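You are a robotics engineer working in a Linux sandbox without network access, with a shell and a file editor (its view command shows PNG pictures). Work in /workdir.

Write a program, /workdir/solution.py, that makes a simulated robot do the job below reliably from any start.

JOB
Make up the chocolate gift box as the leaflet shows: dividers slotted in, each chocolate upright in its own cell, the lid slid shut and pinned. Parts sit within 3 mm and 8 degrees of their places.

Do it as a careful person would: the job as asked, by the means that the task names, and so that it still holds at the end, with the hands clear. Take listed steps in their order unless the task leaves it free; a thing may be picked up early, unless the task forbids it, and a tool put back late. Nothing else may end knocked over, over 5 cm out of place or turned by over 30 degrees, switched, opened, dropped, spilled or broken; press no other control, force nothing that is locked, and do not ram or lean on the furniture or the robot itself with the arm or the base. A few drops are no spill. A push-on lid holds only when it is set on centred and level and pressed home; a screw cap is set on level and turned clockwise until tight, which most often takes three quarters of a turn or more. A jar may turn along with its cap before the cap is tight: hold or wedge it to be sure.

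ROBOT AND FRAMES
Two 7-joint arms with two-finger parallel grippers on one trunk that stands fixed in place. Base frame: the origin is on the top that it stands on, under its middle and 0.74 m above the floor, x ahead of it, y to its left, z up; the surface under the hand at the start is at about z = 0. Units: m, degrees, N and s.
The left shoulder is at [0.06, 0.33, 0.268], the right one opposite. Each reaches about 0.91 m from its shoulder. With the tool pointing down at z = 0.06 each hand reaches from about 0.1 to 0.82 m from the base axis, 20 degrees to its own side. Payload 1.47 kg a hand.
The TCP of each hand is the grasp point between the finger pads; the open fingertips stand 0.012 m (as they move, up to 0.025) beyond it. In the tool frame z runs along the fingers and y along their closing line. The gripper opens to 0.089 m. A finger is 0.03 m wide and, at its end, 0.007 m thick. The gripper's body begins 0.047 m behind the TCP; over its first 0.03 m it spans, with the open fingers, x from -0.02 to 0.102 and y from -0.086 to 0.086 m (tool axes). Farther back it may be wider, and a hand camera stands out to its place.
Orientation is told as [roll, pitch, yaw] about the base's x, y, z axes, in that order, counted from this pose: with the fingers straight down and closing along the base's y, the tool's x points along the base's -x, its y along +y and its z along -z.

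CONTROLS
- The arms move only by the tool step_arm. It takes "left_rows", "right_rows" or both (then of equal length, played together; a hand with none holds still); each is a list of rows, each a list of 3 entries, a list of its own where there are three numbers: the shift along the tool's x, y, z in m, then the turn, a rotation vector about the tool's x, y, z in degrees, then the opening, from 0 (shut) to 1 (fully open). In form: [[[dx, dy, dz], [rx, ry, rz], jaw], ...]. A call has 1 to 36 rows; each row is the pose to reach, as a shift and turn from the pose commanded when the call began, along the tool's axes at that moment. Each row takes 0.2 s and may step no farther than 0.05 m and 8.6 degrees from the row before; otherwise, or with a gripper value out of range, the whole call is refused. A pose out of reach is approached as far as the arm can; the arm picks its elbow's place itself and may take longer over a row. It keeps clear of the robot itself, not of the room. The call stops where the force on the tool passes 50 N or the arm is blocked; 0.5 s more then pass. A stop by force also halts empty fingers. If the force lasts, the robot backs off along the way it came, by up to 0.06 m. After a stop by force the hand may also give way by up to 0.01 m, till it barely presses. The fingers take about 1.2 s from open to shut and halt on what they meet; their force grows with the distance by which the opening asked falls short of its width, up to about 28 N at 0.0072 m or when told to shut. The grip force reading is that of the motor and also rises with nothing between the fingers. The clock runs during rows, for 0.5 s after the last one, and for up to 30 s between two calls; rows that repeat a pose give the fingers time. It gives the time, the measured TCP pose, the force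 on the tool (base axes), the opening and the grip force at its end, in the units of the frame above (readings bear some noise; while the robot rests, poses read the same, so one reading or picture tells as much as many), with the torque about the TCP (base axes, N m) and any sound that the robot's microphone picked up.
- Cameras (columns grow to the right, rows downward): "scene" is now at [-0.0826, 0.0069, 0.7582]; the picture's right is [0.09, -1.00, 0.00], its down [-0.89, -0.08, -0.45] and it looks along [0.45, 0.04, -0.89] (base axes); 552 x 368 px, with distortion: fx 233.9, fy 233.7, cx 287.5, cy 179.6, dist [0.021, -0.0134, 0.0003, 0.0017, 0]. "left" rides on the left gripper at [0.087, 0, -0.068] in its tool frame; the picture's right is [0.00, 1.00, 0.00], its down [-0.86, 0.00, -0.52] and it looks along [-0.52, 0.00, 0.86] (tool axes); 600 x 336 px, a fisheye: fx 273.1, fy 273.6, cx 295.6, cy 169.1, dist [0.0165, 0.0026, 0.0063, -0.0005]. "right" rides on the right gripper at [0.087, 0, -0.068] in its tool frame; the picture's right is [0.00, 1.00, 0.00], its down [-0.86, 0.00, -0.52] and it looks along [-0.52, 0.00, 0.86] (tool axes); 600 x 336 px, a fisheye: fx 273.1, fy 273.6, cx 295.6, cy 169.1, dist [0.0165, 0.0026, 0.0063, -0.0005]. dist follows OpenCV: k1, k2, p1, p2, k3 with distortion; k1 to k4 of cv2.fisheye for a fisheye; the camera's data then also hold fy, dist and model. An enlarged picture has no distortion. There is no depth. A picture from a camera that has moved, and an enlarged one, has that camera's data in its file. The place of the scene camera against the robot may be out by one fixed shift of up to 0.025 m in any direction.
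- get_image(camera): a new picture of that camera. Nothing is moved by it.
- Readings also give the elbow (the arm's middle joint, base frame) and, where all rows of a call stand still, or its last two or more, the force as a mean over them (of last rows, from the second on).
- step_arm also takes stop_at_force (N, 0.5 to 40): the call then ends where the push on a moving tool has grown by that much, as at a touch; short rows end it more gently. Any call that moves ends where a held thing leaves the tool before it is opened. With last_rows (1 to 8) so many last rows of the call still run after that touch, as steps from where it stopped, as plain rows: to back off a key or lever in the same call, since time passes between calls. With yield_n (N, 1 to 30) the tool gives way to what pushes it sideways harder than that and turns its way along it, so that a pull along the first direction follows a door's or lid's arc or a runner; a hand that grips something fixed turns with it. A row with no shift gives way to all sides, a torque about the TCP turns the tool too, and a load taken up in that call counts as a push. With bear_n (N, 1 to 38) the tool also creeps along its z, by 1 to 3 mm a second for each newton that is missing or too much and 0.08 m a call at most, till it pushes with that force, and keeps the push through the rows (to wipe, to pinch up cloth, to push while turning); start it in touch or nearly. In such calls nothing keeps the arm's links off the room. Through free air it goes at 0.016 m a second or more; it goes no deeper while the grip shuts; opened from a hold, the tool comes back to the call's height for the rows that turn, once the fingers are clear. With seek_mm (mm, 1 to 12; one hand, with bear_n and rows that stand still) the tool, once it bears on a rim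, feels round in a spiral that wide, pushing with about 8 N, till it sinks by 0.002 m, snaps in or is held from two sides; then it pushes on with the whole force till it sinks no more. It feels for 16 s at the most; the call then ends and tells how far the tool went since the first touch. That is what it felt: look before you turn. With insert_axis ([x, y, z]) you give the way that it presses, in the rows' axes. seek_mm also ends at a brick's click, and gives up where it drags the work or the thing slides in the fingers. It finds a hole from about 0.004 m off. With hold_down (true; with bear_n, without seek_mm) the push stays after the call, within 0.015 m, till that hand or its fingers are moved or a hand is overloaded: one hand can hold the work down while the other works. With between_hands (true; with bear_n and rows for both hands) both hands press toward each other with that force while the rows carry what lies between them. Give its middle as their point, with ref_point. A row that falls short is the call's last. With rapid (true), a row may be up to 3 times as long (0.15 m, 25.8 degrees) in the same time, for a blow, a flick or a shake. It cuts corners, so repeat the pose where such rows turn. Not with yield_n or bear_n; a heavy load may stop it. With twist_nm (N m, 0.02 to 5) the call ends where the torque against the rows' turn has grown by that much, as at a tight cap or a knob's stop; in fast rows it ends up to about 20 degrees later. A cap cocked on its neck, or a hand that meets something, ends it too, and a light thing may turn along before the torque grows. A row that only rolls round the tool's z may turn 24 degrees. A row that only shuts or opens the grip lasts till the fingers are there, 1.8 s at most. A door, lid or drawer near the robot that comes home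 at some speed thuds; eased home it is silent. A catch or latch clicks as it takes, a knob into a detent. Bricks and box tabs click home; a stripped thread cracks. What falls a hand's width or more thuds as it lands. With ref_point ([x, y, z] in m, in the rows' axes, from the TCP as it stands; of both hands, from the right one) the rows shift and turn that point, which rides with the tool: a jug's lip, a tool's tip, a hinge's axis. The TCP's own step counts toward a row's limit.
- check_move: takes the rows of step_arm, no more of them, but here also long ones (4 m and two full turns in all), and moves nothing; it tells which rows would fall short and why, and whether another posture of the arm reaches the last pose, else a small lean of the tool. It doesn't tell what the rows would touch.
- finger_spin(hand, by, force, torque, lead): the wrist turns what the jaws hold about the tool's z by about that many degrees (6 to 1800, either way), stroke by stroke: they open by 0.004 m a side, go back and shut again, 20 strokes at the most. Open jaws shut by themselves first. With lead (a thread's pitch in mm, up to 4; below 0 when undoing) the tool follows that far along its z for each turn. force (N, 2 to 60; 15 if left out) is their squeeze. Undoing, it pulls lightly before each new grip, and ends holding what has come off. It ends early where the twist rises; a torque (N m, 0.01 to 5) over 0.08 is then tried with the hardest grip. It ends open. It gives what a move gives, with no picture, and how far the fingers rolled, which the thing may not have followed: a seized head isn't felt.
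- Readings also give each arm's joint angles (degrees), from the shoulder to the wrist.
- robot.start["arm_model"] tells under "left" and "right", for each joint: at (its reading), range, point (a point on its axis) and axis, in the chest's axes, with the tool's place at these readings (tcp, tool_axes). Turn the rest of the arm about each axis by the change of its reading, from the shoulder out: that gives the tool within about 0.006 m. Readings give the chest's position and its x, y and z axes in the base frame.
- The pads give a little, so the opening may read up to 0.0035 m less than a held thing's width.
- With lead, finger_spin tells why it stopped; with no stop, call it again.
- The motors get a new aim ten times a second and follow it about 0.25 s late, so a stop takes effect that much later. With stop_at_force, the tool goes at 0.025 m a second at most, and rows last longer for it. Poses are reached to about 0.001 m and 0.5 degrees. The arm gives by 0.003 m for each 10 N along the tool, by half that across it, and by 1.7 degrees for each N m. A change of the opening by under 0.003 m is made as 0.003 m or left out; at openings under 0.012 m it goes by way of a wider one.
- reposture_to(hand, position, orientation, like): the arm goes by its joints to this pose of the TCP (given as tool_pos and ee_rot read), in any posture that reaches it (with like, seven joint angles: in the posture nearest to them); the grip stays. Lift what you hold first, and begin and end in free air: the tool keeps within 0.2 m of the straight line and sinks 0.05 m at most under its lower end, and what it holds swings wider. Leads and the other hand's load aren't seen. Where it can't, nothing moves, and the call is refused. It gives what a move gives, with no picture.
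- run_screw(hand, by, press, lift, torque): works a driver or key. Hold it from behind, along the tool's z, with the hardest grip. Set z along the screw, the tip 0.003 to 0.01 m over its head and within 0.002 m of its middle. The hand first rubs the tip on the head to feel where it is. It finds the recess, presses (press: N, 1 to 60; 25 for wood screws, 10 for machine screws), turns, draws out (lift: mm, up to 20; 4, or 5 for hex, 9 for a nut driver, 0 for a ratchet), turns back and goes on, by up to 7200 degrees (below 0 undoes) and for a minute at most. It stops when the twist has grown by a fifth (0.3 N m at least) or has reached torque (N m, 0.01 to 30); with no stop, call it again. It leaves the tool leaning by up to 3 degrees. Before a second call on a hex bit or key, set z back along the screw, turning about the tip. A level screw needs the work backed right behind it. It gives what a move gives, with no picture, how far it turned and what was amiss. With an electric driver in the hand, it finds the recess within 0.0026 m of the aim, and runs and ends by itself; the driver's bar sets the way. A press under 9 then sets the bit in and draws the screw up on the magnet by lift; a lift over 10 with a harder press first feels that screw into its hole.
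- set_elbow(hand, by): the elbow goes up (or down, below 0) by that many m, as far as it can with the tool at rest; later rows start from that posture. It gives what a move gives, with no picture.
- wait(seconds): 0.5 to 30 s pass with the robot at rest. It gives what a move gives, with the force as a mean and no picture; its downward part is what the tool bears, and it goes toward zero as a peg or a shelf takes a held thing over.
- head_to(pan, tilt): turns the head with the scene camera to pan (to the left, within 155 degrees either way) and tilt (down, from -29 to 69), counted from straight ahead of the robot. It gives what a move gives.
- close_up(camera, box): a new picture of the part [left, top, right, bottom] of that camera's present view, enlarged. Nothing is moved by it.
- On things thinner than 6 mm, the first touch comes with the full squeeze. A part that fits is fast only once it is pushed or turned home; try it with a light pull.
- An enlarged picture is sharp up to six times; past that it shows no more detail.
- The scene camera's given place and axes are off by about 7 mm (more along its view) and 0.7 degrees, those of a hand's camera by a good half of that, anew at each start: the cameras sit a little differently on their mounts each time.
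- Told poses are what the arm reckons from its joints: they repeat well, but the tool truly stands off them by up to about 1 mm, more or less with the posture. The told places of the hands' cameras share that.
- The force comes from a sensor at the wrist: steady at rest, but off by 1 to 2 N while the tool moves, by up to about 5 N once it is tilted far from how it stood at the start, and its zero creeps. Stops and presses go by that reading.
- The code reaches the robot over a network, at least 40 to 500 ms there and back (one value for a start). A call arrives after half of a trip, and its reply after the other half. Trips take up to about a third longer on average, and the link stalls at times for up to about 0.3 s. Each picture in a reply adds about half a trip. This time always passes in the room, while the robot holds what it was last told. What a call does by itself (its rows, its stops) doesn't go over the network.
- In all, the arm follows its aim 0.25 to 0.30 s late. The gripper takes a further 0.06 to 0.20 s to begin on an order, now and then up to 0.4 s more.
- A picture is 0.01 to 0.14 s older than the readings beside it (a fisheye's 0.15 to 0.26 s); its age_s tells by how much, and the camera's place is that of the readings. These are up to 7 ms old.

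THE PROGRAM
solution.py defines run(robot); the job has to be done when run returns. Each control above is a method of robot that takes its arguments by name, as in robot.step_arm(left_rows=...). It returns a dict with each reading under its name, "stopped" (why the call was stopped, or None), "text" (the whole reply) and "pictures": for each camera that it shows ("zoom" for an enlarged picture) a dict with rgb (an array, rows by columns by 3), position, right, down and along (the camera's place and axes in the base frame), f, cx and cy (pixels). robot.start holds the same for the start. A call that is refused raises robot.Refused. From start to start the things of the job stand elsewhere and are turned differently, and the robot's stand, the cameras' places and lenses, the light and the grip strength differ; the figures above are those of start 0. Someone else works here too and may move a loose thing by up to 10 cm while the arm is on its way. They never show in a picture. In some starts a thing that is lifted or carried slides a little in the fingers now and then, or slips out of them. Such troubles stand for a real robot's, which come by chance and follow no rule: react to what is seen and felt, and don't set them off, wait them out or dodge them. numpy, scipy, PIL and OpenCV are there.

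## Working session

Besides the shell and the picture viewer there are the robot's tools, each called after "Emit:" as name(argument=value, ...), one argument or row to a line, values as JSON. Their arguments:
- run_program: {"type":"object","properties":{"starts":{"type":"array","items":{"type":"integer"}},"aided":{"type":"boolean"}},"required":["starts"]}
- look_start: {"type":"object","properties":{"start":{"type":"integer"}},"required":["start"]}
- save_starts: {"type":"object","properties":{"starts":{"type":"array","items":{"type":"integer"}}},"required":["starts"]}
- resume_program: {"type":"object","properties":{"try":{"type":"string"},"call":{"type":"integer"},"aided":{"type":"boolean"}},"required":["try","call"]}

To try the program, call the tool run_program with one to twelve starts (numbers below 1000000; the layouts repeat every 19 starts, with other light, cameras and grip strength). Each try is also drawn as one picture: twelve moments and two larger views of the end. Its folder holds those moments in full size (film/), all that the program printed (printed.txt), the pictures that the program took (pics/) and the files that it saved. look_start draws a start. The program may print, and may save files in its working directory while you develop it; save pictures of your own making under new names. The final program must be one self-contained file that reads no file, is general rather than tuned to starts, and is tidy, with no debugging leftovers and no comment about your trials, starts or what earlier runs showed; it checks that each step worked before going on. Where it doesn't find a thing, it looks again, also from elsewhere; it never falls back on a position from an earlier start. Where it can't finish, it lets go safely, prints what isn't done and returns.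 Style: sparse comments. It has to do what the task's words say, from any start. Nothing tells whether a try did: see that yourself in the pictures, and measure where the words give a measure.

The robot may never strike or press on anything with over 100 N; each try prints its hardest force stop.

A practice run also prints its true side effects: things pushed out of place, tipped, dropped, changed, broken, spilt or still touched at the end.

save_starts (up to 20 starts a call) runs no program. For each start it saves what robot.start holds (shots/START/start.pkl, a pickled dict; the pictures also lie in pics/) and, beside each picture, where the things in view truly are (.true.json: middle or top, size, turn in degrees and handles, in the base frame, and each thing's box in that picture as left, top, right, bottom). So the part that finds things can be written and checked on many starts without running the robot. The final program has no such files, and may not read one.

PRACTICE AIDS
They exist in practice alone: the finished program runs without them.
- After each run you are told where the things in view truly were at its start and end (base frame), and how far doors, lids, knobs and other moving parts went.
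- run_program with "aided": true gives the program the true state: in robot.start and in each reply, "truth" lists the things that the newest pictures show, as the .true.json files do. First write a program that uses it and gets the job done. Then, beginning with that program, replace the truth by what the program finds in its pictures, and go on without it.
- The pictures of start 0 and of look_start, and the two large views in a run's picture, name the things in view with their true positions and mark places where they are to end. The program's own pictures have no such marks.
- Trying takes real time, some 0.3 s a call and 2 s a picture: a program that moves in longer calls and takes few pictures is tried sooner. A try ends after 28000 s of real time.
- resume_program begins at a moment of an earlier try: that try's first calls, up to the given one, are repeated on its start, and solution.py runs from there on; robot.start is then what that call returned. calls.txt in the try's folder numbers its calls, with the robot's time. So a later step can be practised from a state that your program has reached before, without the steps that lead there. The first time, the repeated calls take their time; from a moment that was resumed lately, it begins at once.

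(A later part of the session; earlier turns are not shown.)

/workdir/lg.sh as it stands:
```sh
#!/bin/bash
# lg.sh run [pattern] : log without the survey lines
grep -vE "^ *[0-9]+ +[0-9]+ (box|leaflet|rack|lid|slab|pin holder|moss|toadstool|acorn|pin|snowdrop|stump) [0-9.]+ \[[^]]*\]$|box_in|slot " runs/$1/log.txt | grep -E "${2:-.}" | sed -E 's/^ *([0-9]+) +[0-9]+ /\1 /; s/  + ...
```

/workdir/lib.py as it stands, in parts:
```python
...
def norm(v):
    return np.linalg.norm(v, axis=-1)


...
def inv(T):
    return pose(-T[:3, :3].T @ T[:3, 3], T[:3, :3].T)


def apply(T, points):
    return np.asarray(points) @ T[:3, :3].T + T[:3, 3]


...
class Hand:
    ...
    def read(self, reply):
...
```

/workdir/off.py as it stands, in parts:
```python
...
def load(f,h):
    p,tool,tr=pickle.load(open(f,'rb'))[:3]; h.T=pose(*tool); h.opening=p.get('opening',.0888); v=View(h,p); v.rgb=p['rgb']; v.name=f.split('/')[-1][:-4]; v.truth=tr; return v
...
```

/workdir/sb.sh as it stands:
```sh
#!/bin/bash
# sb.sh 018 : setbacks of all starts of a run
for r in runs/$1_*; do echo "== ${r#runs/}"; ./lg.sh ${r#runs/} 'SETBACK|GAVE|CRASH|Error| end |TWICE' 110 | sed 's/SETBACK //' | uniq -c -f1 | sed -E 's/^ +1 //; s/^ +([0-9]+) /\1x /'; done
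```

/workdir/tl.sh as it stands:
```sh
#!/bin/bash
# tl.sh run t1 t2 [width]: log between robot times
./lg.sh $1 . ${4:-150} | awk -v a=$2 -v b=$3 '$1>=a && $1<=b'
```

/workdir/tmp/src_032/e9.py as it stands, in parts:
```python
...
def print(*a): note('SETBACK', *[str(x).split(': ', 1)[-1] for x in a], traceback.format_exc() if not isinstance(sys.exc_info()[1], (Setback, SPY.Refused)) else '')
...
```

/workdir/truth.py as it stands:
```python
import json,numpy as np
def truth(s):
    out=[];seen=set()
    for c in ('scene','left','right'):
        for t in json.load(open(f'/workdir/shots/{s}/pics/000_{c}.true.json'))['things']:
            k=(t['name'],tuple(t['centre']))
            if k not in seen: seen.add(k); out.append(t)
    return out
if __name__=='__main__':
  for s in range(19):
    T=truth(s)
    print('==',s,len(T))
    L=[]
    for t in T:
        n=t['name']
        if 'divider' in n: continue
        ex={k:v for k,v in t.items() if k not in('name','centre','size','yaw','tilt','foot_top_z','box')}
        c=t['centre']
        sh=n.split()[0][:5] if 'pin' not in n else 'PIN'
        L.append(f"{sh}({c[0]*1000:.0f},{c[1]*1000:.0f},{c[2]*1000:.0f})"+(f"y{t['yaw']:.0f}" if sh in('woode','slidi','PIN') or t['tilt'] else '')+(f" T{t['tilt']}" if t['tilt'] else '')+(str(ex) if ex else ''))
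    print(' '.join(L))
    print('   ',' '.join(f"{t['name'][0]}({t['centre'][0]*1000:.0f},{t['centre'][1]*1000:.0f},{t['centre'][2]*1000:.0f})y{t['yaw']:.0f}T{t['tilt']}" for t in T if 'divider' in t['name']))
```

Emit:
run_program(
  starts=[200,201,204,205,206,207,208,210,211,212,213,216],
  aided=true,
)

```text
start 200: the program ran to its end; ended at 1214 s after 735 calls; force stops 0; side effects: none; picture: runs/034_start200/film.png
truly, at the start (base frame, m): wooden chocolate box middle [0.348, -0.026, 0.023], turned -90.0 degrees; long divider middle [0.343, -0.468, 0.019], turned -61.0 degrees; long divider middle [0.379, -0.448, 0.019], turned -61.0 degrees; short divider middle [0.416, -0.428, 0.019], turned -61.0 degrees; short divider middle [0.453, -0.407, 0.019], turned -61.0 degrees; moss chocolate middle [0.46, 0.122, 0.013], turned 139.0 degrees; toadstool chocolate middle [0.422, 0.327, 0.014], turned 117.0 degrees; stump chocolate middle [0.453, -0.025, 0.012], turned 4.0 degrees; snowdrop chocolate middle [0.488, 0.23, 0.014], turned -77.0 degrees; acorn chocolate middle [0.285, 0.383, 0.015], turned -127.0 degrees; moss chocolate middle [0.466, 0.027, 0.013], turned -29.0 degrees; toadstool chocolate middle [0.405, 0.068, 0.013], turned -175.0 degrees; stump chocolate middle [0.357, 0.267, 0.024], turned -54.0 degrees; snowdrop chocolate middle [0.221, 0.266, 0.014], turned -78.0 degrees; sliding lid middle [0.397, -0.244, 0.009], turned -87.0 degrees; toadstool lock pin middle [0.211, -0.033, 0.006], turned -145.0 degrees
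truly, at the end (base frame, m): wooden chocolate box middle [0.348, -0.025, 0.023], turned -90.0 degrees; long divider middle [0.37, -0.025, 0.015], turned -90.0 degrees; long divider middle [0.326, -0.025, 0.015], turned 90.0 degrees; short divider middle [0.349, -0.049, 0.015], turned 0.0 degrees; short divider middle [0.348, -0.001, 0.015], turned 0.0 degrees; moss chocolate middle [0.349, -0.072, 0.018], turned 49.0 degrees; toadstool chocolate middle [0.391, 0.02, 0.019], turned -18.0 degrees; stump chocolate middle [0.304, -0.072, 0.017], turned 18.0 degrees; snowdrop chocolate middle [0.349, 0.022, 0.019], turned 172.0 degrees; acorn chocolate middle [0.349, -0.025, 0.02], turned -73.0 degrees; moss chocolate middle [0.304, 0.022, 0.018], turned -109.0 degrees; toadstool chocolate middle [0.305, -0.025, 0.019], turned 7.0 degrees; stump chocolate middle [0.391, -0.025, 0.017], turned -165.0 degrees; snowdrop chocolate middle [0.392, -0.072, 0.019], turned -34.0 degrees; sliding lid middle [0.348, -0.027, 0.046], turned -90.0 degrees; toadstool lock pin middle [0.349, -0.1, 0.051], turned -104.0 degrees

start 201: the program ran to its end; ended at 1175 s after 719 calls; force stops 0; side effects: none; picture: runs/034_start201/film.png
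truly, at the start (base frame, m): wooden chocolate box middle [0.278, -0.129, 0.023], turned -98.0 degrees; long divider middle [0.143, -0.546, 0.019], turned -68.0 degrees; long divider middle [0.182, -0.53, 0.019], turned -68.0 degrees; short divider middle [0.221, -0.514, 0.019], turned -68.0 degrees; short divider middle [0.259, -0.498, 0.019], turned -68.0 degrees; moss chocolate middle [0.238, 0.313, 0.013], turned 18.0 degrees; toadstool chocolate middle [0.348, 0.054, 0.014], turned 21.0 degrees; stump chocolate middle [0.271, 0.132, 0.024], turned 100.0 degrees; snowdrop chocolate middle [0.126, 0.178, 0.014], turned 135.0 degrees; acorn chocolate middle [0.101, -0.092, 0.015], turned -31.0 degrees; moss chocolate middle [0.141, -0.174, 0.013], turned -169.0 degrees; toadstool chocolate middle [0.318, -0.033, 0.013], turned -4.0 degrees; stump chocolate middle [0.363, 0.198, 0.012], turned -167.0 degrees; snowdrop chocolate middle [0.191, 0.15, 0.026], turned 27.0 degrees; sliding lid middle [0.242, -0.328, 0.009], turned -97.0 degrees; toadstool lock pin middle [0.324, 0.358, 0.006], turned -151.0 degrees
truly, at the end (base frame, m): wooden chocolate box middle [0.278, -0.128, 0.023], turned -98.0 degrees; long divider middle [0.3, -0.131, 0.015], turned 82.0 degrees; long divider middle [0.257, -0.125, 0.015], turned -98.0 degrees; short divider middle [0.275, -0.152, 0.015], turned 172.0 degrees; short divider middle [0.282, -0.105, 0.015], turned 172.0 degrees; moss chocolate middle [0.241, -0.076, 0.018], turned -126.0 degrees; toadstool chocolate middle [0.328, -0.088, 0.019], turned -117.0 degrees; stump chocolate middle [0.229, -0.169, 0.017], turned -7.0 degrees; snowdrop chocolate middle [0.285, -0.083, 0.019], turned 98.0 degrees; acorn chocolate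 middle [0.278, -0.128, 0.02], turned -5.0 degrees; moss chocolate middle [0.272, -0.175, 0.018], turned 43.0 degrees; toadstool chocolate middle [0.236, -0.124, 0.019], turned 74.0 degrees; stump chocolate middle [0.322, -0.134, 0.017], turned 127.0 degrees; snowdrop chocolate middle [0.316, -0.181, 0.019], turned 95.0 degrees; sliding lid middle [0.279, -0.13, 0.046], turned -98.0 degrees; toadstool lock pin middle [0.269, -0.201, 0.051], turned -158.0 degrees

start 204: the program ran to its end; ended at 1608 s after 926 calls; force stops 0; side effects: none; picture: runs/034_start204/film.png
truly, at the start (base frame, m): wooden chocolate box middle [0.347, 0.057, 0.023], turned -91.0 degrees; long divider middle [0.325, -0.32, 0.019], turned -110.0 degrees; long divider middle [0.364, -0.334, 0.019], turned -110.0 degrees; short divider middle [0.404, -0.348, 0.019], turned -110.0 degrees; short divider middle [0.443, -0.362, 0.019], turned -110.0 degrees; moss chocolate middle [0.309, 0.425, 0.014], turned 93.0 degrees; toadstool chocolate middle [0.469, 0.052, 0.014], turned 30.0 degrees; stump chocolate middle [0.264, 0.403, 0.012], turned 1.0 degrees; snowdrop chocolate middle [0.474, 0.166, 0.014], turned 179.0 degrees; acorn chocolate middle [0.312, 0.212, 0.027], turned -135.0 degrees; moss chocolate middle [0.462, 0.249, 0.013], turned -86.0 degrees; toadstool chocolate middle [0.37, 0.507, 0.014], turned 141.0 degrees; stump chocolate middle [0.231, 0.1, 0.012], turned -175.0 degrees; snowdrop chocolate middle [0.229, 0.233, 0.011], turned 41.0 degrees; sliding lid middle [0.392, -0.13, 0.009], turned -78.0 degrees; toadstool lock pin middle [0.185, 0.39, 0.006], turned 16.0 degrees
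truly, at the end (base frame, m): wooden chocolate box middle [0.348, 0.059, 0.023], turned -91.0 degrees; long divider middle [0.37, 0.058, 0.015], turned -91.0 degrees; long divider middle [0.326, 0.059, 0.015], turned -91.0 degrees; short divider middle [0.348, 0.035, 0.015], turned -1.0 degrees; short divider middle [0.348, 0.082, 0.015], turned -1.0 degrees; moss chocolate middle [0.304, 0.106, 0.018], turned 144.0 degrees; toadstool chocolate middle [0.305, 0.058, 0.019], turned -9.0 degrees; stump chocolate middle [0.393, 0.058, 0.017], turned -68.0 degrees; snowdrop chocolate middle [0.348, 0.106, 0.019], turned -178.0 degrees; acorn chocolate middle [0.348, 0.058, 0.02], turned -99.0 degrees; moss chocolate middle [0.347, 0.011, 0.018], turned -14.0 degrees; toadstool chocolate middle [0.391, 0.104, 0.019], turned 144.0 degrees; stump chocolate middle [0.304, 0.012, 0.017], turned -121.0 degrees; snowdrop chocolate middle [0.391, 0.011, 0.019], turned -18.0 degrees; sliding lid middle [0.348, 0.057, 0.046], turned -91.0 degrees; toadstool lock pin middle [0.346, -0.016, 0.051], turned -69.0 degrees

start 205: the program ran to its end; ended at 1523 s after 764 calls; force stops 0; side effects: none; picture: runs/034_start205/film.png
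truly, at the start (base frame, m): wooden chocolate box middle [0.344, -0.032, 0.023], turned -83.0 degrees; long divider middle [0.259, -0.417, 0.019], turned -93.0 degrees; long divider middle [0.301, -0.419, 0.019], turned -93.0 degrees; short divider middle [0.343, -0.421, 0.019], turned -93.0 degrees; short divider middle [0.385, -0.423, 0.019], turned -93.0 degrees; moss chocolate middle [0.36, 0.244, 0.025], turned -72.0 degrees; toadstool chocolate middle [0.398, 0.4, 0.014], turned 151.0 degrees; stump chocolate middle [0.2, 0.1, 0.012], turned 8.0 degrees; snowdrop chocolate middle [0.344, 0.409, 0.014], turned 40.0 degrees; acorn chocolate middle [0.225, -0.082, 0.015], turned 92.0 degrees; moss chocolate middle [0.203, 0.284, 0.013], turned 157.0 degrees; toadstool chocolate middle [0.473, 0.055, 0.014], turned 9.0 degrees; stump chocolate middle [0.416, 0.149, 0.017], turned 138.0 degrees; snowdrop chocolate middle [0.19, 0.028, 0.014], turned -157.0 degrees; sliding lid middle [0.392, -0.223, 0.009], turned -94.0 degrees; toadstool lock pin middle [0.554, 0.317, 0.006], turned -4.0 degrees
truly, at the end (base frame, m): wooden chocolate box middle [0.344, -0.031, 0.023], turned -83.0 degrees; long divider middle [0.366, -0.029, 0.015], turned -83.0 degrees; long divider middle [0.322, -0.034, 0.015], turned -83.0 degrees; short divider middle [0.347, -0.055, 0.015], turned 7.0 degrees; short divider middle [0.341, -0.008, 0.015], turned 7.0 degrees; moss chocolate middle [0.295, 0.01, 0.018], turned -90.0 degrees; toadstool chocolate middle [0.302, -0.036, 0.019], turned -159.0 degrees; stump chocolate middle [0.387, -0.026, 0.017], turned -1.0 degrees; snowdrop chocolate middle [0.338, 0.015, 0.019], turned 21.0 degrees; acorn chocolate middle [0.344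, -0.032, 0.02], turned 33.0 degrees; moss chocolate middle [0.35, -0.078, 0.018], turned 154.0 degrees; toadstool chocolate middle [0.382, 0.019, 0.019], turned -88.0 degrees; stump chocolate middle [0.307, -0.083, 0.017], turned 25.0 degrees; snowdrop chocolate middle [0.393, -0.072, 0.019], turned 61.0 degrees; sliding lid middle [0.344, -0.033, 0.046], turned -83.0 degrees; toadstool lock pin middle [0.353, -0.105, 0.051], turned -121.0 degrees

start 206: the program ran to its end; ended at 1319 s after 810 calls; force stops 0; side effects: none; picture: runs/034_start206/film.png
truly, at the start (base frame, m): wooden chocolate box middle [0.345, -0.033, 0.023], turned -87.0 degrees; long divider middle [0.242, -0.447, 0.019], turned -79.0 degrees; long divider middle [0.283, -0.439, 0.019], turned -79.0 degrees; short divider middle [0.324, -0.432, 0.019], turned -79.0 degrees; short divider middle [0.366, -0.424, 0.019], turned -79.0 degrees; moss chocolate middle [0.463, 0.121, 0.013], turned 37.0 degrees; toadstool chocolate middle [0.172, 0.201, 0.014], turned 157.0 degrees; stump chocolate middle [0.427, 0.316, 0.012], turned -62.0 degrees; snowdrop chocolate middle [0.255, 0.07, 0.011], turned 169.0 degrees; acorn chocolate middle [0.463, -0.11, 0.015], turned -71.0 degrees; moss chocolate middle [0.21, 0.03, 0.013], turned 119.0 degrees; toadstool chocolate middle [0.232, 0.308, 0.013], turned -123.0 degrees; stump chocolate middle [0.5, 0.259, 0.012], turned -68.0 degrees; snowdrop chocolate middle [0.392, 0.213, 0.011], turned 48.0 degrees; sliding lid middle [0.271, -0.234, 0.009], turned -89.0 degrees; toadstool lock pin middle [0.246, 0.347, 0.006], turned 42.0 degrees
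truly, at the end (base frame, m): wooden chocolate box middle [0.346, -0.032, 0.023], turned -87.0 degrees; long divider middle [0.368, -0.031, 0.015], turned -87.0 degrees; long divider middle [0.324, -0.033, 0.015], turned -87.0 degrees; short divider middle [0.347, -0.055, 0.015], turned 3.0 degrees; short divider middle [0.345, -0.008, 0.015], turned 3.0 degrees; moss chocolate middle [0.3, 0.013, 0.018], turned 75.0 degrees; toadstool chocolate middle [0.388, 0.017, 0.019], turned -53.0 degrees; stump chocolate middle [0.39, -0.03, 0.017], turned -61.0 degrees; snowdrop chocolate middle [0.344, 0.016, 0.019], turned 88.0 degrees; acorn chocolate middle [0.346, -0.031, 0.02], turned -14.0 degrees; moss chocolate middle [0.348, -0.079, 0.018], turned 91.0 degrees; toadstool chocolate middle [0.302, -0.034, 0.019], turned -77.0 degrees; stump chocolate middle [0.305, -0.08, 0.017], turned -16.0 degrees; snowdrop chocolate middle [0.392, -0.077, 0.019], turned 36.0 degrees; sliding lid middle [0.346, -0.034, 0.046], turned -87.0 degrees; toadstool lock pin middle [0.349, -0.106, 0.051], turned -38.0 degrees

start 207: the program ran to its end; ended at 1051 s after 642 calls; force stops 0; side effects: none; picture: runs/034_start207/film.png
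truly, at the start (base frame, m): wooden chocolate box middle [0.322, -0.025, 0.023], turned -68.0 degrees; long divider middle [0.285, -0.449, 0.019], turned -58.0 degrees; long divider middle [0.32, -0.427, 0.019], turned -58.0 degrees; short divider middle [0.356, -0.405, 0.019], turned -58.0 degrees; short divider middle [0.392, -0.382, 0.019], turned -58.0 degrees; moss chocolate middle [0.248, 0.165, 0.015], turned 15.0 degrees; toadstool chocolate middle [0.465, 0.207, 0.013], turned 87.0 degrees; stump chocolate middle [0.24, 0.114, 0.012], turned -4.0 degrees; snowdrop chocolate middle [0.473, 0.098, 0.014], turned 17.0 degrees; acorn chocolate middle [0.258, 0.344, 0.015], turned -77.0 degrees; moss chocolate middle [0.369, 0.185, 0.025], turned -127.0 degrees; toadstool chocolate middle [0.291, 0.409, 0.014], turned -125.0 degrees; stump chocolate middle [0.415, 0.34, 0.012], turned -70.0 degrees; snowdrop chocolate middle [0.483, 0.273, 0.014], turned 50.0 degrees; sliding lid middle [0.348, -0.223, 0.009], turned -90.0 degrees; toadstool lock pin middle [0.474, 0.043, 0.006], turned -37.0 degrees
truly, at the end (base frame, m): wooden chocolate box middle [0.323, -0.023, 0.023], turned -68.0 degrees; long divider middle [0.343, -0.015, 0.015], turned -69.0 degrees; long divider middle [0.302, -0.031, 0.015], turned -68.0 degrees; short divider middle [0.331, -0.045, 0.015], turned 22.0 degrees; short divider middle [0.314, -0.001, 0.015], turned 22.0 degrees; moss chocolate middle [0.265, 0.004, 0.018], turned -21.0 degrees; toadstool chocolate middle [0.282, -0.04, 0.019], turned 67.0 degrees; stump chocolate middle [0.3, -0.083, 0.017], turned -99.0 degrees; snowdrop chocolate middle [0.381, -0.05, 0.019], turned -145.0 degrees; acorn chocolate middle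 [0.322, -0.023, 0.02], turned 120.0 degrees; moss chocolate middle [0.34, -0.067, 0.018], turned -168.0 degrees; toadstool chocolate middle [0.346, 0.037, 0.019], turned -79.0 degrees; stump chocolate middle [0.364, -0.008, 0.017], turned 131.0 degrees; snowdrop chocolate middle [0.306, 0.021, 0.019], turned -5.0 degrees; sliding lid middle [0.323, -0.025, 0.046], turned -68.0 degrees; toadstool lock pin middle [0.35, -0.092, 0.051], turned -108.0 degrees

start 208: the program ran to its end; ended at 1306 s after 678 calls; force stops 0; side effects: none; picture: runs/034_start208/film.png
truly, at the start (base frame, m): wooden chocolate box middle [0.298, -0.226, 0.023], turned -90.0 degrees; long divider middle [0.285, -0.661, 0.019], turned -64.0 degrees; long divider middle [0.322, -0.642, 0.019], turned -64.0 degrees; short divider middle [0.36, -0.624, 0.019], turned -64.0 degrees; short divider middle [0.398, -0.605, 0.019], turned -64.0 degrees; moss chocolate middle [0.34, 0.208, 0.013], turned 33.0 degrees; toadstool chocolate middle [0.184, -0.211, 0.014], turned 169.0 degrees; stump chocolate middle [0.263, -0.048, 0.024], turned -161.0 degrees; snowdrop chocolate middle [0.408, -0.203, 0.014], turned 136.0 degrees; acorn chocolate middle [0.203, -0.073, 0.027], turned 35.0 degrees; moss chocolate middle [0.213, 0.128, 0.013], turned -19.0 degrees; toadstool chocolate middle [0.404, 0.109, 0.014], turned 36.0 degrees; stump chocolate middle [0.41, 0.047, 0.012], turned 60.0 degrees; snowdrop chocolate middle [0.415, -0.309, 0.014], turned -11.0 degrees; sliding lid middle [0.263, -0.405, 0.009], turned -89.0 degrees; toadstool lock pin middle [0.153, 0.132, 0.006], turned -75.0 degrees
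truly, at the end (base frame, m): wooden chocolate box middle [0.299, -0.225, 0.023], turned -90.0 degrees; long divider middle [0.321, -0.226, 0.015], turned -90.0 degrees; long divider middle [0.277, -0.225, 0.015], turned -90.0 degrees; short divider middle [0.299, -0.249, 0.015], turned 0.0 degrees; short divider middle [0.299, -0.202, 0.015], turned 0.0 degrees; moss chocolate middle [0.255, -0.179, 0.018], turned -1.0 degrees; toadstool chocolate middle [0.255, -0.225, 0.019], turned -9.0 degrees; stump chocolate middle [0.343, -0.226, 0.017], turned 80.0 degrees; snowdrop chocolate middle [0.342, -0.272, 0.019], turned -125.0 degrees; acorn chocolate middle [0.298, -0.225, 0.02], turned 74.0 degrees; moss chocolate middle [0.299, -0.272, 0.018], turned 32.0 degrees; toadstool chocolate middle [0.343, -0.179, 0.019], turned -54.0 degrees; stump chocolate middle [0.256, -0.273, 0.017], turned 134.0 degrees; snowdrop chocolate middle [0.299, -0.178, 0.019], turned 45.0 degrees; sliding lid middle [0.299, -0.227, 0.046], turned -90.0 degrees; toadstool lock pin middle [0.299, -0.299, 0.051], turned -64.0 degrees

start 210: the program ran to its end; ended at 1173 s after 703 calls; force stops 0; side effects: none; picture: runs/034_start210/film.png
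truly, at the start (base frame, m): wooden chocolate box middle [0.331, -0.038, 0.023], turned -93.0 degrees; long divider middle [0.35, -0.486, 0.019], turned -58.0 degrees; long divider middle [0.386, -0.463, 0.019], turned -58.0 degrees; short divider middle [0.421, -0.441, 0.019], turned -58.0 degrees; short divider middle [0.457, -0.418, 0.019], turned -58.0 degrees; moss chocolate middle [0.275, 0.324, 0.013], turned 101.0 degrees; toadstool chocolate middle [0.308, 0.391, 0.014], turned 125.0 degrees; stump chocolate middle [0.363, 0.409, 0.012], turned -64.0 degrees; snowdrop chocolate middle [0.475, 0.126, 0.014], turned -70.0 degrees; acorn chocolate middle [0.459, 0.034, 0.015], turned -160.0 degrees; moss chocolate middle [0.197, 0.209, 0.025], turned 172.0 degrees; toadstool chocolate middle [0.206, -0.042, 0.014], turned -178.0 degrees; stump chocolate middle [0.325, 0.1, 0.024], turned -149.0 degrees; snowdrop chocolate middle [0.148, 0.108, 0.011], turned 63.0 degrees; sliding lid middle [0.251, -0.25, 0.009], turned -82.0 degrees; toadstool lock pin middle [0.452, 0.184, 0.006], turned -147.0 degrees
truly, at the end (base frame, m): wooden chocolate box middle [0.331, -0.038, 0.023], turned -93.0 degrees; long divider middle [0.353, -0.039, 0.015], turned -93.0 degrees; long divider middle [0.309, -0.037, 0.015], turned -93.0 degrees; short divider middle [0.33, -0.061, 0.015], turned -3.0 degrees; short divider middle [0.333, -0.015, 0.015], turned -3.0 degrees; moss chocolate middle [0.329, -0.085, 0.018], turned 72.0 degrees; toadstool chocolate middle [0.377, 0.007, 0.019], turned -75.0 degrees; stump chocolate middle [0.376, -0.04, 0.017], turned -174.0 degrees; snowdrop chocolate middle [0.372, -0.087, 0.019], turned 131.0 degrees; acorn chocolate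 middle [0.332, -0.038, 0.02], turned -144.0 degrees; moss chocolate middle [0.291, 0.011, 0.018], turned 51.0 degrees; toadstool chocolate middle [0.287, -0.036, 0.019], turned -157.0 degrees; stump chocolate middle [0.285, -0.083, 0.017], turned -68.0 degrees; snowdrop chocolate middle [0.334, 0.009, 0.019], turned -154.0 degrees; sliding lid middle [0.331, -0.04, 0.046], turned -93.0 degrees; toadstool lock pin middle [0.327, -0.112, 0.051], turned -105.0 degrees

start 211: the program ran to its end; ended at 1640 s after 853 calls; force stops 0; side effects: none; picture: runs/034_start211/film.png
truly, at the start (base frame, m): wooden chocolate box middle [0.289, -0.095, 0.023], turned -93.0 degrees; long divider middle [0.308, -0.494, 0.019], turned -96.0 degrees; long divider middle [0.35, -0.498, 0.019], turned -96.0 degrees; short divider middle [0.392, -0.503, 0.019], turned -96.0 degrees; short divider middle [0.434, -0.508, 0.019], turned -96.0 degrees; moss chocolate middle [0.203, 0.31, 0.013], turned -79.0 degrees; toadstool chocolate middle [0.204, 0.149, 0.026], turned -77.0 degrees; stump chocolate middle [0.191, 0.057, 0.012], turned 1.0 degrees; snowdrop chocolate middle [0.424, -0.112, 0.014], turned -131.0 degrees; acorn chocolate middle [0.296, 0.042, 0.018], turned 146.0 degrees; moss chocolate middle [0.33, 0.336, 0.013], turned 77.0 degrees; toadstool chocolate middle [0.293, 0.217, 0.026], turned -110.0 degrees; stump chocolate middle [0.383, 0.233, 0.013], turned 97.0 degrees; snowdrop chocolate middle [0.415, 0.082, 0.011], turned 99.0 degrees; sliding lid middle [0.322, -0.292, 0.009], turned -96.0 degrees; toadstool lock pin middle [0.469, 0.207, 0.006], turned 124.0 degrees
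truly, at the end (base frame, m): wooden chocolate box middle [0.29, -0.093, 0.023], turned -94.0 degrees; long divider middle [0.312, -0.095, 0.015], turned 86.0 degrees; long divider middle [0.269, -0.092, 0.015], turned 86.0 degrees; short divider middle [0.289, -0.117, 0.015], turned -4.0 degrees; short divider middle [0.292, -0.069, 0.015], turned -4.0 degrees; moss chocolate middle [0.287, -0.141, 0.018], turned 138.0 degrees; toadstool chocolate middle [0.337, -0.049, 0.019], turned 15.0 degrees; stump chocolate middle [0.244, -0.137, 0.017], turned 106.0 degrees; snowdrop chocolate middle [0.293, -0.046, 0.019], turned -180.0 degrees; acorn chocolate middle [0.291, -0.093, 0.02], turned 154.0 degrees; moss chocolate middle [0.25, -0.043, 0.018], turned -80.0 degrees; toadstool chocolate middle [0.246, -0.091, 0.019], turned -159.0 degrees; stump chocolate middle [0.334, -0.096, 0.017], turned -17.0 degrees; snowdrop chocolate middle [0.33, -0.143, 0.019], turned -53.0 degrees; sliding lid middle [0.29, -0.096, 0.046], turned -94.0 degrees; toadstool lock pin middle [0.285, -0.167, 0.051], turned -175.0 degrees

start 212: the program ran to its end; ended at 1153 s after 671 calls; force stops 0; side effects: none; picture: runs/034_start212/film.png
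truly, at the start (base frame, m): wooden chocolate box middle [0.348, 0.058, 0.023], turned -93.0 degrees; long divider middle [0.334, -0.328, 0.019], turned -84.0 degrees; long divider middle [0.376, -0.324, 0.019], turned -84.0 degrees; short divider middle [0.417, -0.319, 0.019], turned -84.0 degrees; short divider middle [0.459, -0.315, 0.019], turned -84.0 degrees; moss chocolate middle [0.459, 0.245, 0.013], turned 46.0 degrees; toadstool chocolate middle [0.326, 0.334, 0.026], turned -143.0 degrees; stump chocolate middle [0.303, 0.213, 0.024], turned 161.0 degrees; snowdrop chocolate middle [0.456, 0.178, 0.014], turned -13.0 degrees; acorn chocolate middle [0.461, 0.084, 0.015], turned 84.0 degrees; moss chocolate middle [0.145, 0.262, 0.013], turned -113.0 degrees; toadstool chocolate middle [0.266, 0.432, 0.014], turned -133.0 degrees; stump chocolate middle [0.232, 0.386, 0.012], turned -179.0 degrees; snowdrop chocolate middle [0.225, 0.129, 0.014], turned 134.0 degrees; sliding lid middle [0.293, -0.131, 0.009], turned -84.0 degrees; toadstool lock pin middle [0.461, 0.309, 0.007], turned -9.0 degrees
truly, at the end (base frame, m): wooden chocolate box middle [0.349, 0.059, 0.023], turned -92.0 degrees; long divider middle [0.372, 0.058, 0.015], turned -92.0 degrees; long divider middle [0.328, 0.06, 0.015], turned -92.0 degrees; short divider middle [0.349, 0.035, 0.015], turned -2.0 degrees; short divider middle [0.35, 0.083, 0.015], turned -2.0 degrees; moss chocolate middle [0.347, 0.012, 0.018], turned 43.0 degrees; toadstool chocolate middle [0.306, 0.061, 0.019], turned 169.0 degrees; stump chocolate middle [0.394, 0.057, 0.017], turned 138.0 degrees; snowdrop chocolate middle [0.393, 0.011, 0.019], turned -38.0 degrees; acorn chocolate middle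 [0.349, 0.058, 0.02], turned 51.0 degrees; moss chocolate middle [0.307, 0.107, 0.018], turned 107.0 degrees; toadstool chocolate middle [0.395, 0.104, 0.019], turned -141.0 degrees; stump chocolate middle [0.303, 0.015, 0.017], turned 107.0 degrees; snowdrop chocolate middle [0.351, 0.106, 0.019], turned -137.0 degrees; sliding lid middle [0.35, 0.057, 0.046], turned -92.0 degrees; toadstool lock pin middle [0.347, -0.016, 0.051], turned -97.0 degrees

start 213: the program ran to its end; ended at 1474 s after 835 calls; force stops 0; side effects: none; picture: runs/034_start213/film.png
truly, at the start (base frame, m): wooden chocolate box middle [0.185, -0.104, 0.023], turned -88.0 degrees; long divider middle [0.116, -0.513, 0.019], turned -103.0 degrees; long divider middle [0.157, -0.522, 0.019], turned -103.0 degrees; short divider middle [0.198, -0.532, 0.019], turned -103.0 degrees; short divider middle [0.239, -0.541, 0.019], turned -103.0 degrees; moss chocolate middle [0.257, 0.198, 0.013], turned 136.0 degrees; toadstool chocolate middle [0.06, -0.08, 0.014], turned -132.0 degrees; stump chocolate middle [0.305, -0.023, 0.012], turned -11.0 degrees; snowdrop chocolate middle [0.32, 0.05, 0.011], turned -46.0 degrees; acorn chocolate middle [0.077, 0.046, 0.013], turned -85.0 degrees; moss chocolate middle [0.206, 0.153, 0.025], turned 111.0 degrees; toadstool chocolate middle [0.082, 0.095, 0.013], turned -83.0 degrees; stump chocolate middle [0.116, 0.237, 0.012], turned 151.0 degrees; snowdrop chocolate middle [0.068, -0.204, 0.014], turned 30.0 degrees; sliding lid middle [0.228, -0.306, 0.009], turned -89.0 degrees; toadstool lock pin middle [0.016, 0.189, 0.006], turned -143.0 degrees
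truly, at the end (base frame, m): wooden chocolate box middle [0.206, -0.098, 0.023], turned -83.0 degrees; long divider middle [0.227, -0.095, 0.015], turned -83.0 degrees; long divider middle [0.184, -0.1, 0.015], turned -83.0 degrees; short divider middle [0.208, -0.121, 0.015], turned 7.0 degrees; short divider middle [0.203, -0.074, 0.015], turned 7.0 degrees; moss chocolate middle [0.212, -0.145, 0.018], turned 146.0 degrees; toadstool chocolate middle [0.243, -0.046, 0.019], turned -179.0 degrees; stump chocolate middle [0.25, -0.092, 0.017], turned 5.0 degrees; snowdrop chocolate middle [0.255, -0.139, 0.019], turned -132.0 degrees; acorn chocolate middle [0.204, -0.098, 0.02], turned 19.0 degrees; moss chocolate middle [0.156, -0.056, 0.018], turned -57.0 degrees; toadstool chocolate middle [0.162, -0.103, 0.019], turned 135.0 degrees; stump chocolate middle [0.168, -0.149, 0.017], turned 169.0 degrees; snowdrop chocolate middle [0.2, -0.052, 0.019], turned -51.0 degrees; sliding lid middle [0.206, -0.099, 0.046], turned -83.0 degrees; toadstool lock pin middle [0.215, -0.171, 0.051], turned -123.0 degrees

start 216: the program ran to its end; ended at 1539 s after 733 calls; force stops 0; side effects: none; picture: runs/034_start216/film.png
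truly, at the start (base frame, m): wooden chocolate box middle [0.368, -0.041, 0.023], turned -91.0 degrees; long divider middle [0.313, -0.453, 0.019], turned -79.0 degrees; long divider middle [0.354, -0.445, 0.019], turned -79.0 degrees; short divider middle [0.395, -0.437, 0.019], turned -79.0 degrees; short divider middle [0.437, -0.429, 0.019], turned -79.0 degrees; moss chocolate middle [0.24, 0.119, 0.013], turned 167.0 degrees; toadstool chocolate middle [0.463, 0.243, 0.014], turned -46.0 degrees; stump chocolate middle [0.199, 0.276, 0.012], turned 124.0 degrees; snowdrop chocolate middle [0.425, 0.292, 0.014], turned -7.0 degrees; acorn chocolate middle [0.218, 0.025, 0.015], turned 149.0 degrees; moss chocolate middle [0.445, 0.346, 0.013], turned -162.0 degrees; toadstool chocolate middle [0.384, 0.397, 0.014], turned 41.0 degrees; stump chocolate middle [0.253, 0.361, 0.012], turned -110.0 degrees; snowdrop chocolate middle [0.47, 0.075, 0.014], turned 155.0 degrees; sliding lid middle [0.394, -0.241, 0.009], turned -68.0 degrees; toadstool lock pin middle [0.357, 0.3, 0.006], turned 76.0 degrees
truly, at the end (base frame, m): wooden chocolate box middle [0.371, -0.042, 0.023], turned -91.0 degrees; long divider middle [0.393, -0.042, 0.015], turned -91.0 degrees; long divider middle [0.349, -0.041, 0.015], turned -91.0 degrees; short divider middle [0.37, -0.066, 0.015], turned -1.0 degrees; short divider middle [0.371, -0.018, 0.015], turned -1.0 degrees; moss chocolate middle [0.369, -0.089, 0.018], turned 89.0 degrees; toadstool chocolate middle [0.325, -0.041, 0.019], turned -65.0 degrees; stump chocolate middle [0.326, -0.088, 0.017], turned 62.0 degrees; snowdrop chocolate middle [0.372, 0.005, 0.019], turned 2.0 degrees; acorn chocolate middle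 [0.371, -0.042, 0.02], turned -146.0 degrees; moss chocolate middle [0.328, 0.006, 0.018], turned 151.0 degrees; toadstool chocolate middle [0.415, 0.003, 0.019], turned -111.0 degrees; stump chocolate middle [0.414, -0.043, 0.017], turned 62.0 degrees; snowdrop chocolate middle [0.413, -0.091, 0.019], turned -2.0 degrees; sliding lid middle [0.371, -0.044, 0.046], turned -91.0 degrees; toadstool lock pin middle [0.369, -0.116, 0.051], turned -50.0 degrees
```

```bash
cd /workdir && ./sb.sh 034 && python3 tmp/g.py $(ls runs | grep ^034) 2>&1 | tail -15; for r in runs/034_*; do ./lg.sh ${r#runs/} 'side view|pin left' 40 | tr '\n' ' '; grep -A3 "side view" $r/log.txt | tail -3 | cut -c11- | tr '\n' ' ' | sed -E 's/ +/ /g'; echo; done; cp -r src tmp/src_034
```

```text
== 034_start200
404 the fingers missed the snowdrop. 
1214 end done 15
== 034_start201
1175 end done 15
== 034_start204
2x 402 the toadstool slipped out of the fingers. 
548 LOOK TWICE {'toadstool': -1}
1121 the moss slipped out of the fingers. 
1608 end done 15
== 034_start205
972 the toadstool slipped out of the fingers. 
1523 end done 15
== 034_start206
970 the toadstool is not where it should be. 
1319 end done 15
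== 034_start207
1050 end done 15
== 034_start208
1306 end done 15
== 034_start210
361 the toadstool is not where it should be. 
1173 end done 15
== 034_start211
890 the moss is not where it should be. 
1640 end done 15
== 034_start212
1153 end done 15
== 034_start213
1474 end done 15
== 034_start216
202 LOOK TWICE {'pin': -1, 'acorn': 1}
587 the snowdrop slipped out of the fingers. 
1539 end done 15
    ...<5 lines>...
                    overwrite_input=overwrite_input,
                    method=method)
    r = func(a, **kwargs)
    result = _quantile(arr,
                       quantiles=q,
    ...<2 lines>...
                       out=out,
                       weights=wgt)
    slices_having_nans = np.isnan(arr[-1, ...])
                                  ~~~^^^^^^^^^
IndexError: index -1 is out of bounds for axis 0 with size 0
1185 side view 0 1195 pin left 0.0 [0. 0.6 0.5] refit pin [-1.34 -0.3 -0.41 1.15 -0.54 -0. ] 0.91 refit box [ 0.02 0.98 0.58 -0.13 -0.01 0.11] 0.71 true-est pin [-0.4 0.31 -0.19] tilt 1 1 
1096 approach pin left 130.0 0.0 0.0 5.0 1128 approach pin left 0.0 -15.0 -10.0 5 1146 side view 43 1152 pin left 0.0 [ 0.3 0. -0.4] refit pin [ 0.48 0.68 1.15 -0.03 0.63 0. ] 0.79 refit box [ 0.28 -0.45 -0.37 -0.17 -0.17 -0.02] 0.61 true-est pin [0.59 0.67 0.79] tilt 1 1 
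1527 approach pin left 270.0 -30.0 12.0  1562 approach pin left 0.0 -15.0 -10.0 5 1580 side view 0 1587 pin left 0.0 [ 1.1 -0.2 -0.8] refit pin [ 1.14 0.51 -0.28 -1.22 -0.12 0. ] 0.85 refit box [ 0.38 -0.54 0.33 -0.1 -0.02 0.08] 0.6 true-est pin [ 0.34 -0.01 1.18] tilt 1 1 
1430 approach pin left 260.0 0.0 0.0 5.0 1470 approach pin left 0.0 -30.0 -10.0 5 1488 side view 7 1497 pin left 0.0 [ 0.5 0.8 -0.3] refit pin [-0.06 0.64 0.85 -1.12 -1.03 0. ] 0.82 refit box [-0.26 -0.37 -0.1 -0.15 -0.04 -0.07] 0.6 true-est pin [-0.34 0.89 0.29] tilt 1 2 
1274 approach pin left 0.0 -25.0 -10.0 5 1290 side view -12 1298 pin left 0.0 [0.1 0.7 0.5] refit pin [-0.63 0.39 -0.19 0.45 -0.17 -0. ] 0.65 refit box [ 0.85 0.54 0.23 0.16 -0.49 -0.07] 0.57 true-est pin [-0.75 -0.19 0.44] tilt 0 0 
1006 approach pin left 0.0 -35.0 -10.0 3 1021 side view 13 1029 pin left 0.0 [ 0.7 -1.4 -0.9] refit pin [ 0.2 0.53 0.72 -0.94 -0.39 -0. ] 0.83 refit box [ 0.59 0.22 0.48 0.28 -0.03 0.07] 0.49 true-est pin [-0.69 0.55 0.01] tilt 1 1 
1217 approach pin left 200.0 -15.0 0.0 5 1256 approach pin left 0.0 -30.0 -10.0 5 1274 side view -20 1283 pin left 0.0 [1.1 1.2 0.9] refit pin [ 1.64 -0.06 0.29 0.11 -0.22 -0. ] 0.95 refit box [-0.1 0.11 -0.6 0.24 0.02 0.07] 0.66 true-est pin [-0.52 -0.39 0.59] tilt 0 0 
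1130 approach pin left 0.0 -20.0 -10.0 5 1146 side view 8 1152 pin left 0.0 [-0.4 1.2 0.9] refit pin [-0.2 -0.48 0.45 0.7 -0.42 0. ] 0.89 refit box [-0.25 -0.05 0.61 -0.08 0.1 0.09] 0.68 true-est pin [-0.14 0.28 -0.14] tilt 1 1 
1547 approach pin left 40.0 0.0 0.0 5.0  1585 approach pin left 0.0 -20.0 -10.0 5 1606 side view -2 1615 pin left 0.0 [-0.2 -0.6 -0.8] refit pin [ 0.3 -0.52 0.53 0.47 -1.05 0. ] 0.73 refit box [-0.43 0.77 0.41 0.07 -0.18 -0.27] 0.59 true-est pin [-0.72 -0.61 -0.14] tilt 1 1 
1109 approach pin left 0.0 -15.0 -10.0 5 1125 side view 11 1132 pin left 0.0 [ 0.5 -1. -0.2] refit pin [ 0.59 -0.18 0.31 0.11 -0.26 -0. ] 0.83 refit box [-1.01 -0.25 -0.46 -0.54 0.01 0.04] 0.63 true-est pin [-0.47 -0.58 1.35] tilt 1 0 
1390 approach pin left 120.0 -30.0 5.0 5 1425 approach pin left 0.0 -35.0 -10.0 5 1442 side view 23 1450 pin left 0.0 [-0.3 -0.3 -0.2] refit pin [ 1.51 -0.17 0. 0.21 -0.25 -0. ] 0.89 refit box [-1.15 -0.27 -0.53 0.08 -0.12 0.04] 0.65 true-est pin [-0.14 -0.33 0.46] tilt 0 0 
1443 approach pin left 170.0 0.0 -12.0 5 1484 approach pin left 0.0 -25.0 -10.0 5 1503 side view -20 1512 pin left 0.0 [-1.4 -0.5 -0.1] refit pin [ 1.24 0.14 0.62 0.14 -0.58 0. ] 0.91 refit box [-0.43 0.09 -0.72 -0.14 0.03 0.12] 0.71 true-est pin [0.32 0.17 0.8 ] tilt 1 1 
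```

```bash
cd /workdir && ./tl.sh 034_start200 385 410; ./tl.sh 034_start200 450 490 | grep -E "inspect|approach|grasp"; echo; ./tl.sh 034_start204 385 680 | grep -E "inspect|approach|grasp|SETBACK|TWICE|true"; echo; for a in "206 950 1060" "210 340 450" "211 870 980"; do set -- $a; ./tl.sh 034_start$1 $2 $3 | grep -E "inspect|SETBACK"; done; cat tmp/g.py | head -30
```

```text
389 inspect snowdrop [487.91 229.87 12.71] tilt 1 share 0.95 lead 0.69
394 approach snowdrop left 170.0 0.0 -10.0 0.0 cost 6.7
394 refit snowdrop [-0.09 0.02 -0.62 0.07 0.01 -0. ] 0.77
394 true-est snowdrop [-0.25 0.17 -0.71] tilt 0 0 
402 grasp snowdrop 0.0281 0.0139 0.0 [-0.2 0.3 -0.1]
404 SETBACK the fingers missed the snowdrop. 
404 STEP snowdrop [47. 44.] 
473 inspect snowdrop [221.06 266.26 12.32] tilt 1 share 0.81 lead 0.57
479 approach snowdrop left 165.0 -10.0 0.0 4.0 cost -0.5
485 grasp snowdrop 0.0282 0.0267 13.1 [-0.4 0.5 0.2]

386 inspect toadstool [370.12 507.3 11.43] tilt 1 share 0.95 lead 0.79
392 approach toadstool left 210.0 0.0 -10.0 0.0 cost 6.7
392 true-est toadstool [-0.16 0.08 1.07] tilt 0 0 
398 grasp toadstool 0.0279 0.026 7.7 [0.1 0.5 0.3]
402 SETBACK the toadstool slipped out of the fingers. 
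474 inspect toadstool [469.5 52.21 11.54] tilt 1 share 0.94 lead 0.76
480 approach toadstool left 110.0 0.0 -10.0 0.0 cost 6.7
480 true-est toadstool [-0.36 -0.3 0.96] tilt 0 0 
486 grasp toadstool 0.0279 0.0256 8.1 [ 0.2 0.9 -0.4]
487 SETBACK the toadstool slipped out of the fingers. 
548 LOOK TWICE {'toadstool': -1}
585 inspect toadstool [461.45 286.9 12.87] tilt 95 share 0.98 lead 0.65
591 approach toadstool left 270.0 0.0 0.0 5.0 cost 4.2
591 true-est toadstool [-0.67 0.14 0.26] tilt 95 95 
597 grasp toadstool 0.0283 0.0272 9.7 [-0.4 0.7 0.2]
625 inspect toadstool [218.49 -73.98 12.79] tilt 95 share 0.93 lead 0.55
631 approach toadstool right 180.0 60.0 0.0 4.0 cost 2.7
631 true-est toadstool [ 0.61 -0.54 0.35] tilt 95 95 
637 grasp toadstool 0.0278 0.0272 12.6 [ 0.4 -0.1 0.2]
662 inspect toadstool [219.33 -73.35 11.41] tilt 1 share 0.99 lead 0.59
668 approach toadstool right 240.0 0.0 -10.0 0.0 cost 6.7
668 true-est toadstool [ 0.03 -0.59 1.09] tilt 0 0 
673 grasp toadstool 0.0278 0.026 8.7 [0.5 0.3 0.1]
680 true-est toadstool [-1.23 -1.31 1.4 ] tilt 0 1 

964 inspect toadstool [440.19 254.6 11.75] tilt 2 share 0.90 lead 0.74
970 SETBACK the toadstool is not where it should be. 
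1035 inspect toadstool [401.08 208.13 12.16] tilt 3 share 0.90 lead 0.74
355 inspect toadstool [307.3 391.15 12.16] tilt 4 share 0.92 lead 0.85
361 SETBACK the toadstool is not where it should be. 
428 inspect toadstool [237.58 410.85 11.61] tilt 1 share 0.93 lead 1.77
884 inspect moss [203.05 311.07 12.78] tilt 2 share 0.94 lead 0.37
890 SETBACK the moss is not where it should be. 
970 inspect moss [163.48 223.17 12.46] tilt 8 share 0.85 lead 0.19
974 inspect moss [164.05 221.78 12.93] tilt 1 share 0.75 lead 0.20
from off import *
import re
rows=[]
for pat in sys.argv[1:]:
  for r in sorted(glob.glob(f'runs/{pat}_*')):
    log=open(r+'/log.txt').read()
    if 'end done' not in log: continue
    tr={}
    for f in sorted(glob.glob(r+'/v*.pkl'))[-1:]: tr=pickle.load(open(f,'rb'))['truth']
    box=[t for t in tr if 'box' in t['name']][0]; B=flat_pose(*box['centre'][:2],box['yaw'])
    checks={}
    for part in log.split('STEP ')[1:]:
        c=re.findall(r'CHECK [a-z ]+\[([^\]]*)\]',part)
        if c: checks[part.split('\n')[0]]=np.array(c[-1].split(),float)
    for (kind,place),c in zip(STEPS,checks.values()):
        if kind in HOLDS:
            P=[apply(inv(B),t['centre'])-place[:3,3] for t in tr if kind.name+' choc' in t['name']]
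            e=min(P,key=norm,default=np.ones(3))[:2]*1e3
            if norm(e)<20: rows.append((norm(e),r[5:],kind.name,place[:2,3]*1e3,e,c[:2]))
E=np.array([r[0] for r in rows]); print(len(E),np.percentile(E,(50,90,97,99,100)))
D=np.array([r[4]-r[5] for r in rows]); print('true-check rms',np.sqrt((D**2).mean(0)),D.mean(0),'check',np.percentile([norm(r[5]) for r in rows],(50,75,90,97,100)))
for r in sorted(rows,key=lambda r:-r[0])[:12]: print('%.1f'%r[0],*r[1:])
```

```bash
cd /workdir && ./lg.sh 034_start200 'inspect snow' ; python3 tmp/g.py 034 | head -8; cat > tmp/p.py <<'EOF'
from off import *
import re,collections
# true place of the held chocolate in the tool frame, at the picture over the box
R=collections.defaultdict(list)
for r in sorted(glob.glob('runs/02[67]_*')+glob.glob('runs/03[124]_*')):
    calls=[l.split() for l in open(f'{r}/calls.txt') if 'close_up' in l]
    ts=[int(l.split()[0]) for l in open(r+'/log.txt') if '  miss [' in l]
    for t in ts:
        k=min(range(len(calls)),key=lambda k:abs(float(calls[k][1])-t))
        d=pickle.load(open(f'{r}/v{k:03d}.pkl','rb'))
        if 'pack_chocolate' not in d['tag']: continue
        c=[(apply(inv(d['tool']),u['centre'])*1e3,u) for u in d['truth'] if 'chocolate' in u['name'] and 'box' not in u['name']]
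        if not c: continue
        p,u=min(c,key=lambda c:norm(c[0]))
        R[u['name'].split()[0]].append((p[2],p[0],u['tilt'],r[5:],t))
for k,v in R.items():
    z=np.array([a[0] for a in v]); m=np.median(z); print(k,len(v),'z %.1f'%m,[(round(a[0]-m,1),round(a[1],1),a[2],a[3]) for a in v if abs(a[0]-m)>2.2 or a[2]>4])
EOF
python3 tmp/p.py | sed 's/np.float64//g'
```

```text
389 inspect snowdrop [487.91 229.87 12.71] tilt 1 share 0.95 lead 0.69
473 inspect snowdrop [221.06 266.26 12.32] tilt 1 share 0.81 lead 0.57
506 inspect snowdrop [420.89 400.97 12.43] tilt 1 share 0.89 lead 0.66
599 inspect snowdrop [453.78 317.15 12.38] tilt 0 share 0.89 lead 0.64
108 [0.79 1.53 2.03 2.23 2.64]
true-check rms [0.54 0.52] [ 0.07 -0.06] check [0.54 0.99 1.32 1.56 1.64]
2.6 034_start201 toadstool [  0. -44.] [1.88 1.85] [0.81 1.34]
2.2 034_start200 toadstool [-47.  44.] [ 2. -1.] [ 1.2  -0.59]
2.2 034_start204 toadstool [-47.  44.] [ 1.26 -1.79] [ 0.96 -1.27]
2.0 034_start204 toadstool [  0. -44.] [1.75 1.02] [0.65 1.19]
2.0 034_start216 toadstool [  0. -44.] [-0.2  -2.01] [ 0.49 -1.07]
2.0 034_start205 toadstool [-47.  44.] [ 2.   -0.19] [1.5  0.38]
toadstool 106 z 20.3 [((3.0), (0.4), 0, '026_start40'), ((4.2), (-0.2), 0, '026_start45'), ((3.4), (-0.1), 0, '026_start47'), ((3.4), (-9.6), 1, '027_start80'), ((3.3), (-10.3), 0, '031_start118'), ((2.9), (0.8), 0, '032_start172'), ((3.0), (0.7), 0, '034_start201'), ((3.1), (0.2), 0, '034_start216')]
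snowdrop 110 z 19.6 [((-4.5), (-10.1), 0, '026_start47'), ((-2.4), (-0.5), 0, '027_start62'), ((-2.9), (9.4), 0, '032_start178')]
stump 106 z 24.7 [((3.4), (-9.5), 0, '026_start42'), ((2.5), (-10.5), 0, '027_start62'), ((3.2), (-3.5), 0, '032_start178'), ((3.4), (-9.2), 0, '032_start178')]
moss 108 z 21.5 [((-2.7), (-0.4), 0, '026_start42'), ((-2.6), (9.7), 0, '026_start45'), ((-2.9), (-0.6), 0, '027_start65'), ((-3.1), (8.6), 0, '032_start180')]
acorn 55 z 16.9 [((0.4), (0.5), 6, '034_start211')]
```

```bash
cd /workdir && python3 - <<'EOF'
import pickle,glob,re,numpy as np,collections
f=sorted(glob.glob('runs/034_start201/v*.pkl'))[-1]; tr=pickle.load(open(f,'rb'))['truth']
for t in tr:
    if 'toad' in t['name'] or 'box' in t['name']: print({k:v for k,v in t.items() if k!='box'})
P=collections.defaultdict(list); F=collections.defaultdict(list)
for r in sorted(glob.glob('runs/02[67]_*')+glob.glob('runs/03[124]_*')):
    for part in open(r+'/log.txt').read().split('STEP ')[1:]:
        k=part.split()[0]
        c=[np.hypot(*np.array(x.split(),float)[:2]).round(1) for x in re.findall(r'CHECK [a-z ]+\[([^\]]*)\]',part)]
        if k in('toadstool','stump','moss','acorn','snowdrop') and c:
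            if 'again' not in part.split('\n')[0]: F[k].append(c[0])
            if len(c)>1: P[k].append([float(x) for x in c])
for k in F: print(k,np.percentile(F[k],(50,75,90,97)),P[k])
EOF
```

```text
{'name': 'wooden chocolate box', 'centre': [0.278, -0.128, 0.023], 'size': [0.16, 0.151, 0.046], 'yaw': -98.0, 'tilt': 0, 'foot_top_z': [0.0, 0.046]}
{'name': 'toadstool chocolate', 'centre': [0.328, -0.088, 0.019], 'size': [0.028, 0.028, 0.027], 'yaw': -117.0, 'tilt': 0, 'foot_top_z': [0.005, 0.032]}
{'name': 'toadstool chocolate', 'centre': [0.236, -0.124, 0.019], 'size': [0.028, 0.028, 0.027], 'yaw': 74.0, 'tilt': 0, 'foot_top_z': [0.005, 0.032]}
{'name': 'toadstool lock pin', 'centre': [0.269, -0.201, 0.051], 'size': [0.018, 0.018, 0.048], 'yaw': -158.0, 'tilt': 0, 'foot_top_z': [0.027, 0.075]}
toadstool [0.8   1.2   1.6   2.285] [[2.5, 1.5], [3.1, 1.6], [2.2, 0.8], [2.1, 1.3], [2.3, 1.2], [2.7, 0.3]]
snowdrop [0.5   0.7   1.    2.011] [[2.5, 1.4], [2.2, 1.7], [2.2, 1.1], [5.4, 0.7]]
stump [0.8   1.375 1.81  3.065] [[1.9, 1.5], [1.8, 0.8], [2.2, 0.2], [6.5, 2.8, 9.4], [1.9, 0.9], [2.7, 0.9], [2.1, 0.1], [3.2, 1.6], [2.0, 0.8], [2.7, 0.9], [2.6, 2.6, 2.4, 0.6], [2.3, 1.4], [1.8, 0.7], [2.0, 1.7]]
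moss [0.5  0.7  0.92 1.3 ] [[2.3, 1.8, 1.3], [3.0, 7.1, 2.2, 3.0]]
acorn [0.6   0.7   1.    1.566] [[2.0, 1.1], [2.0, 1.1]]
```

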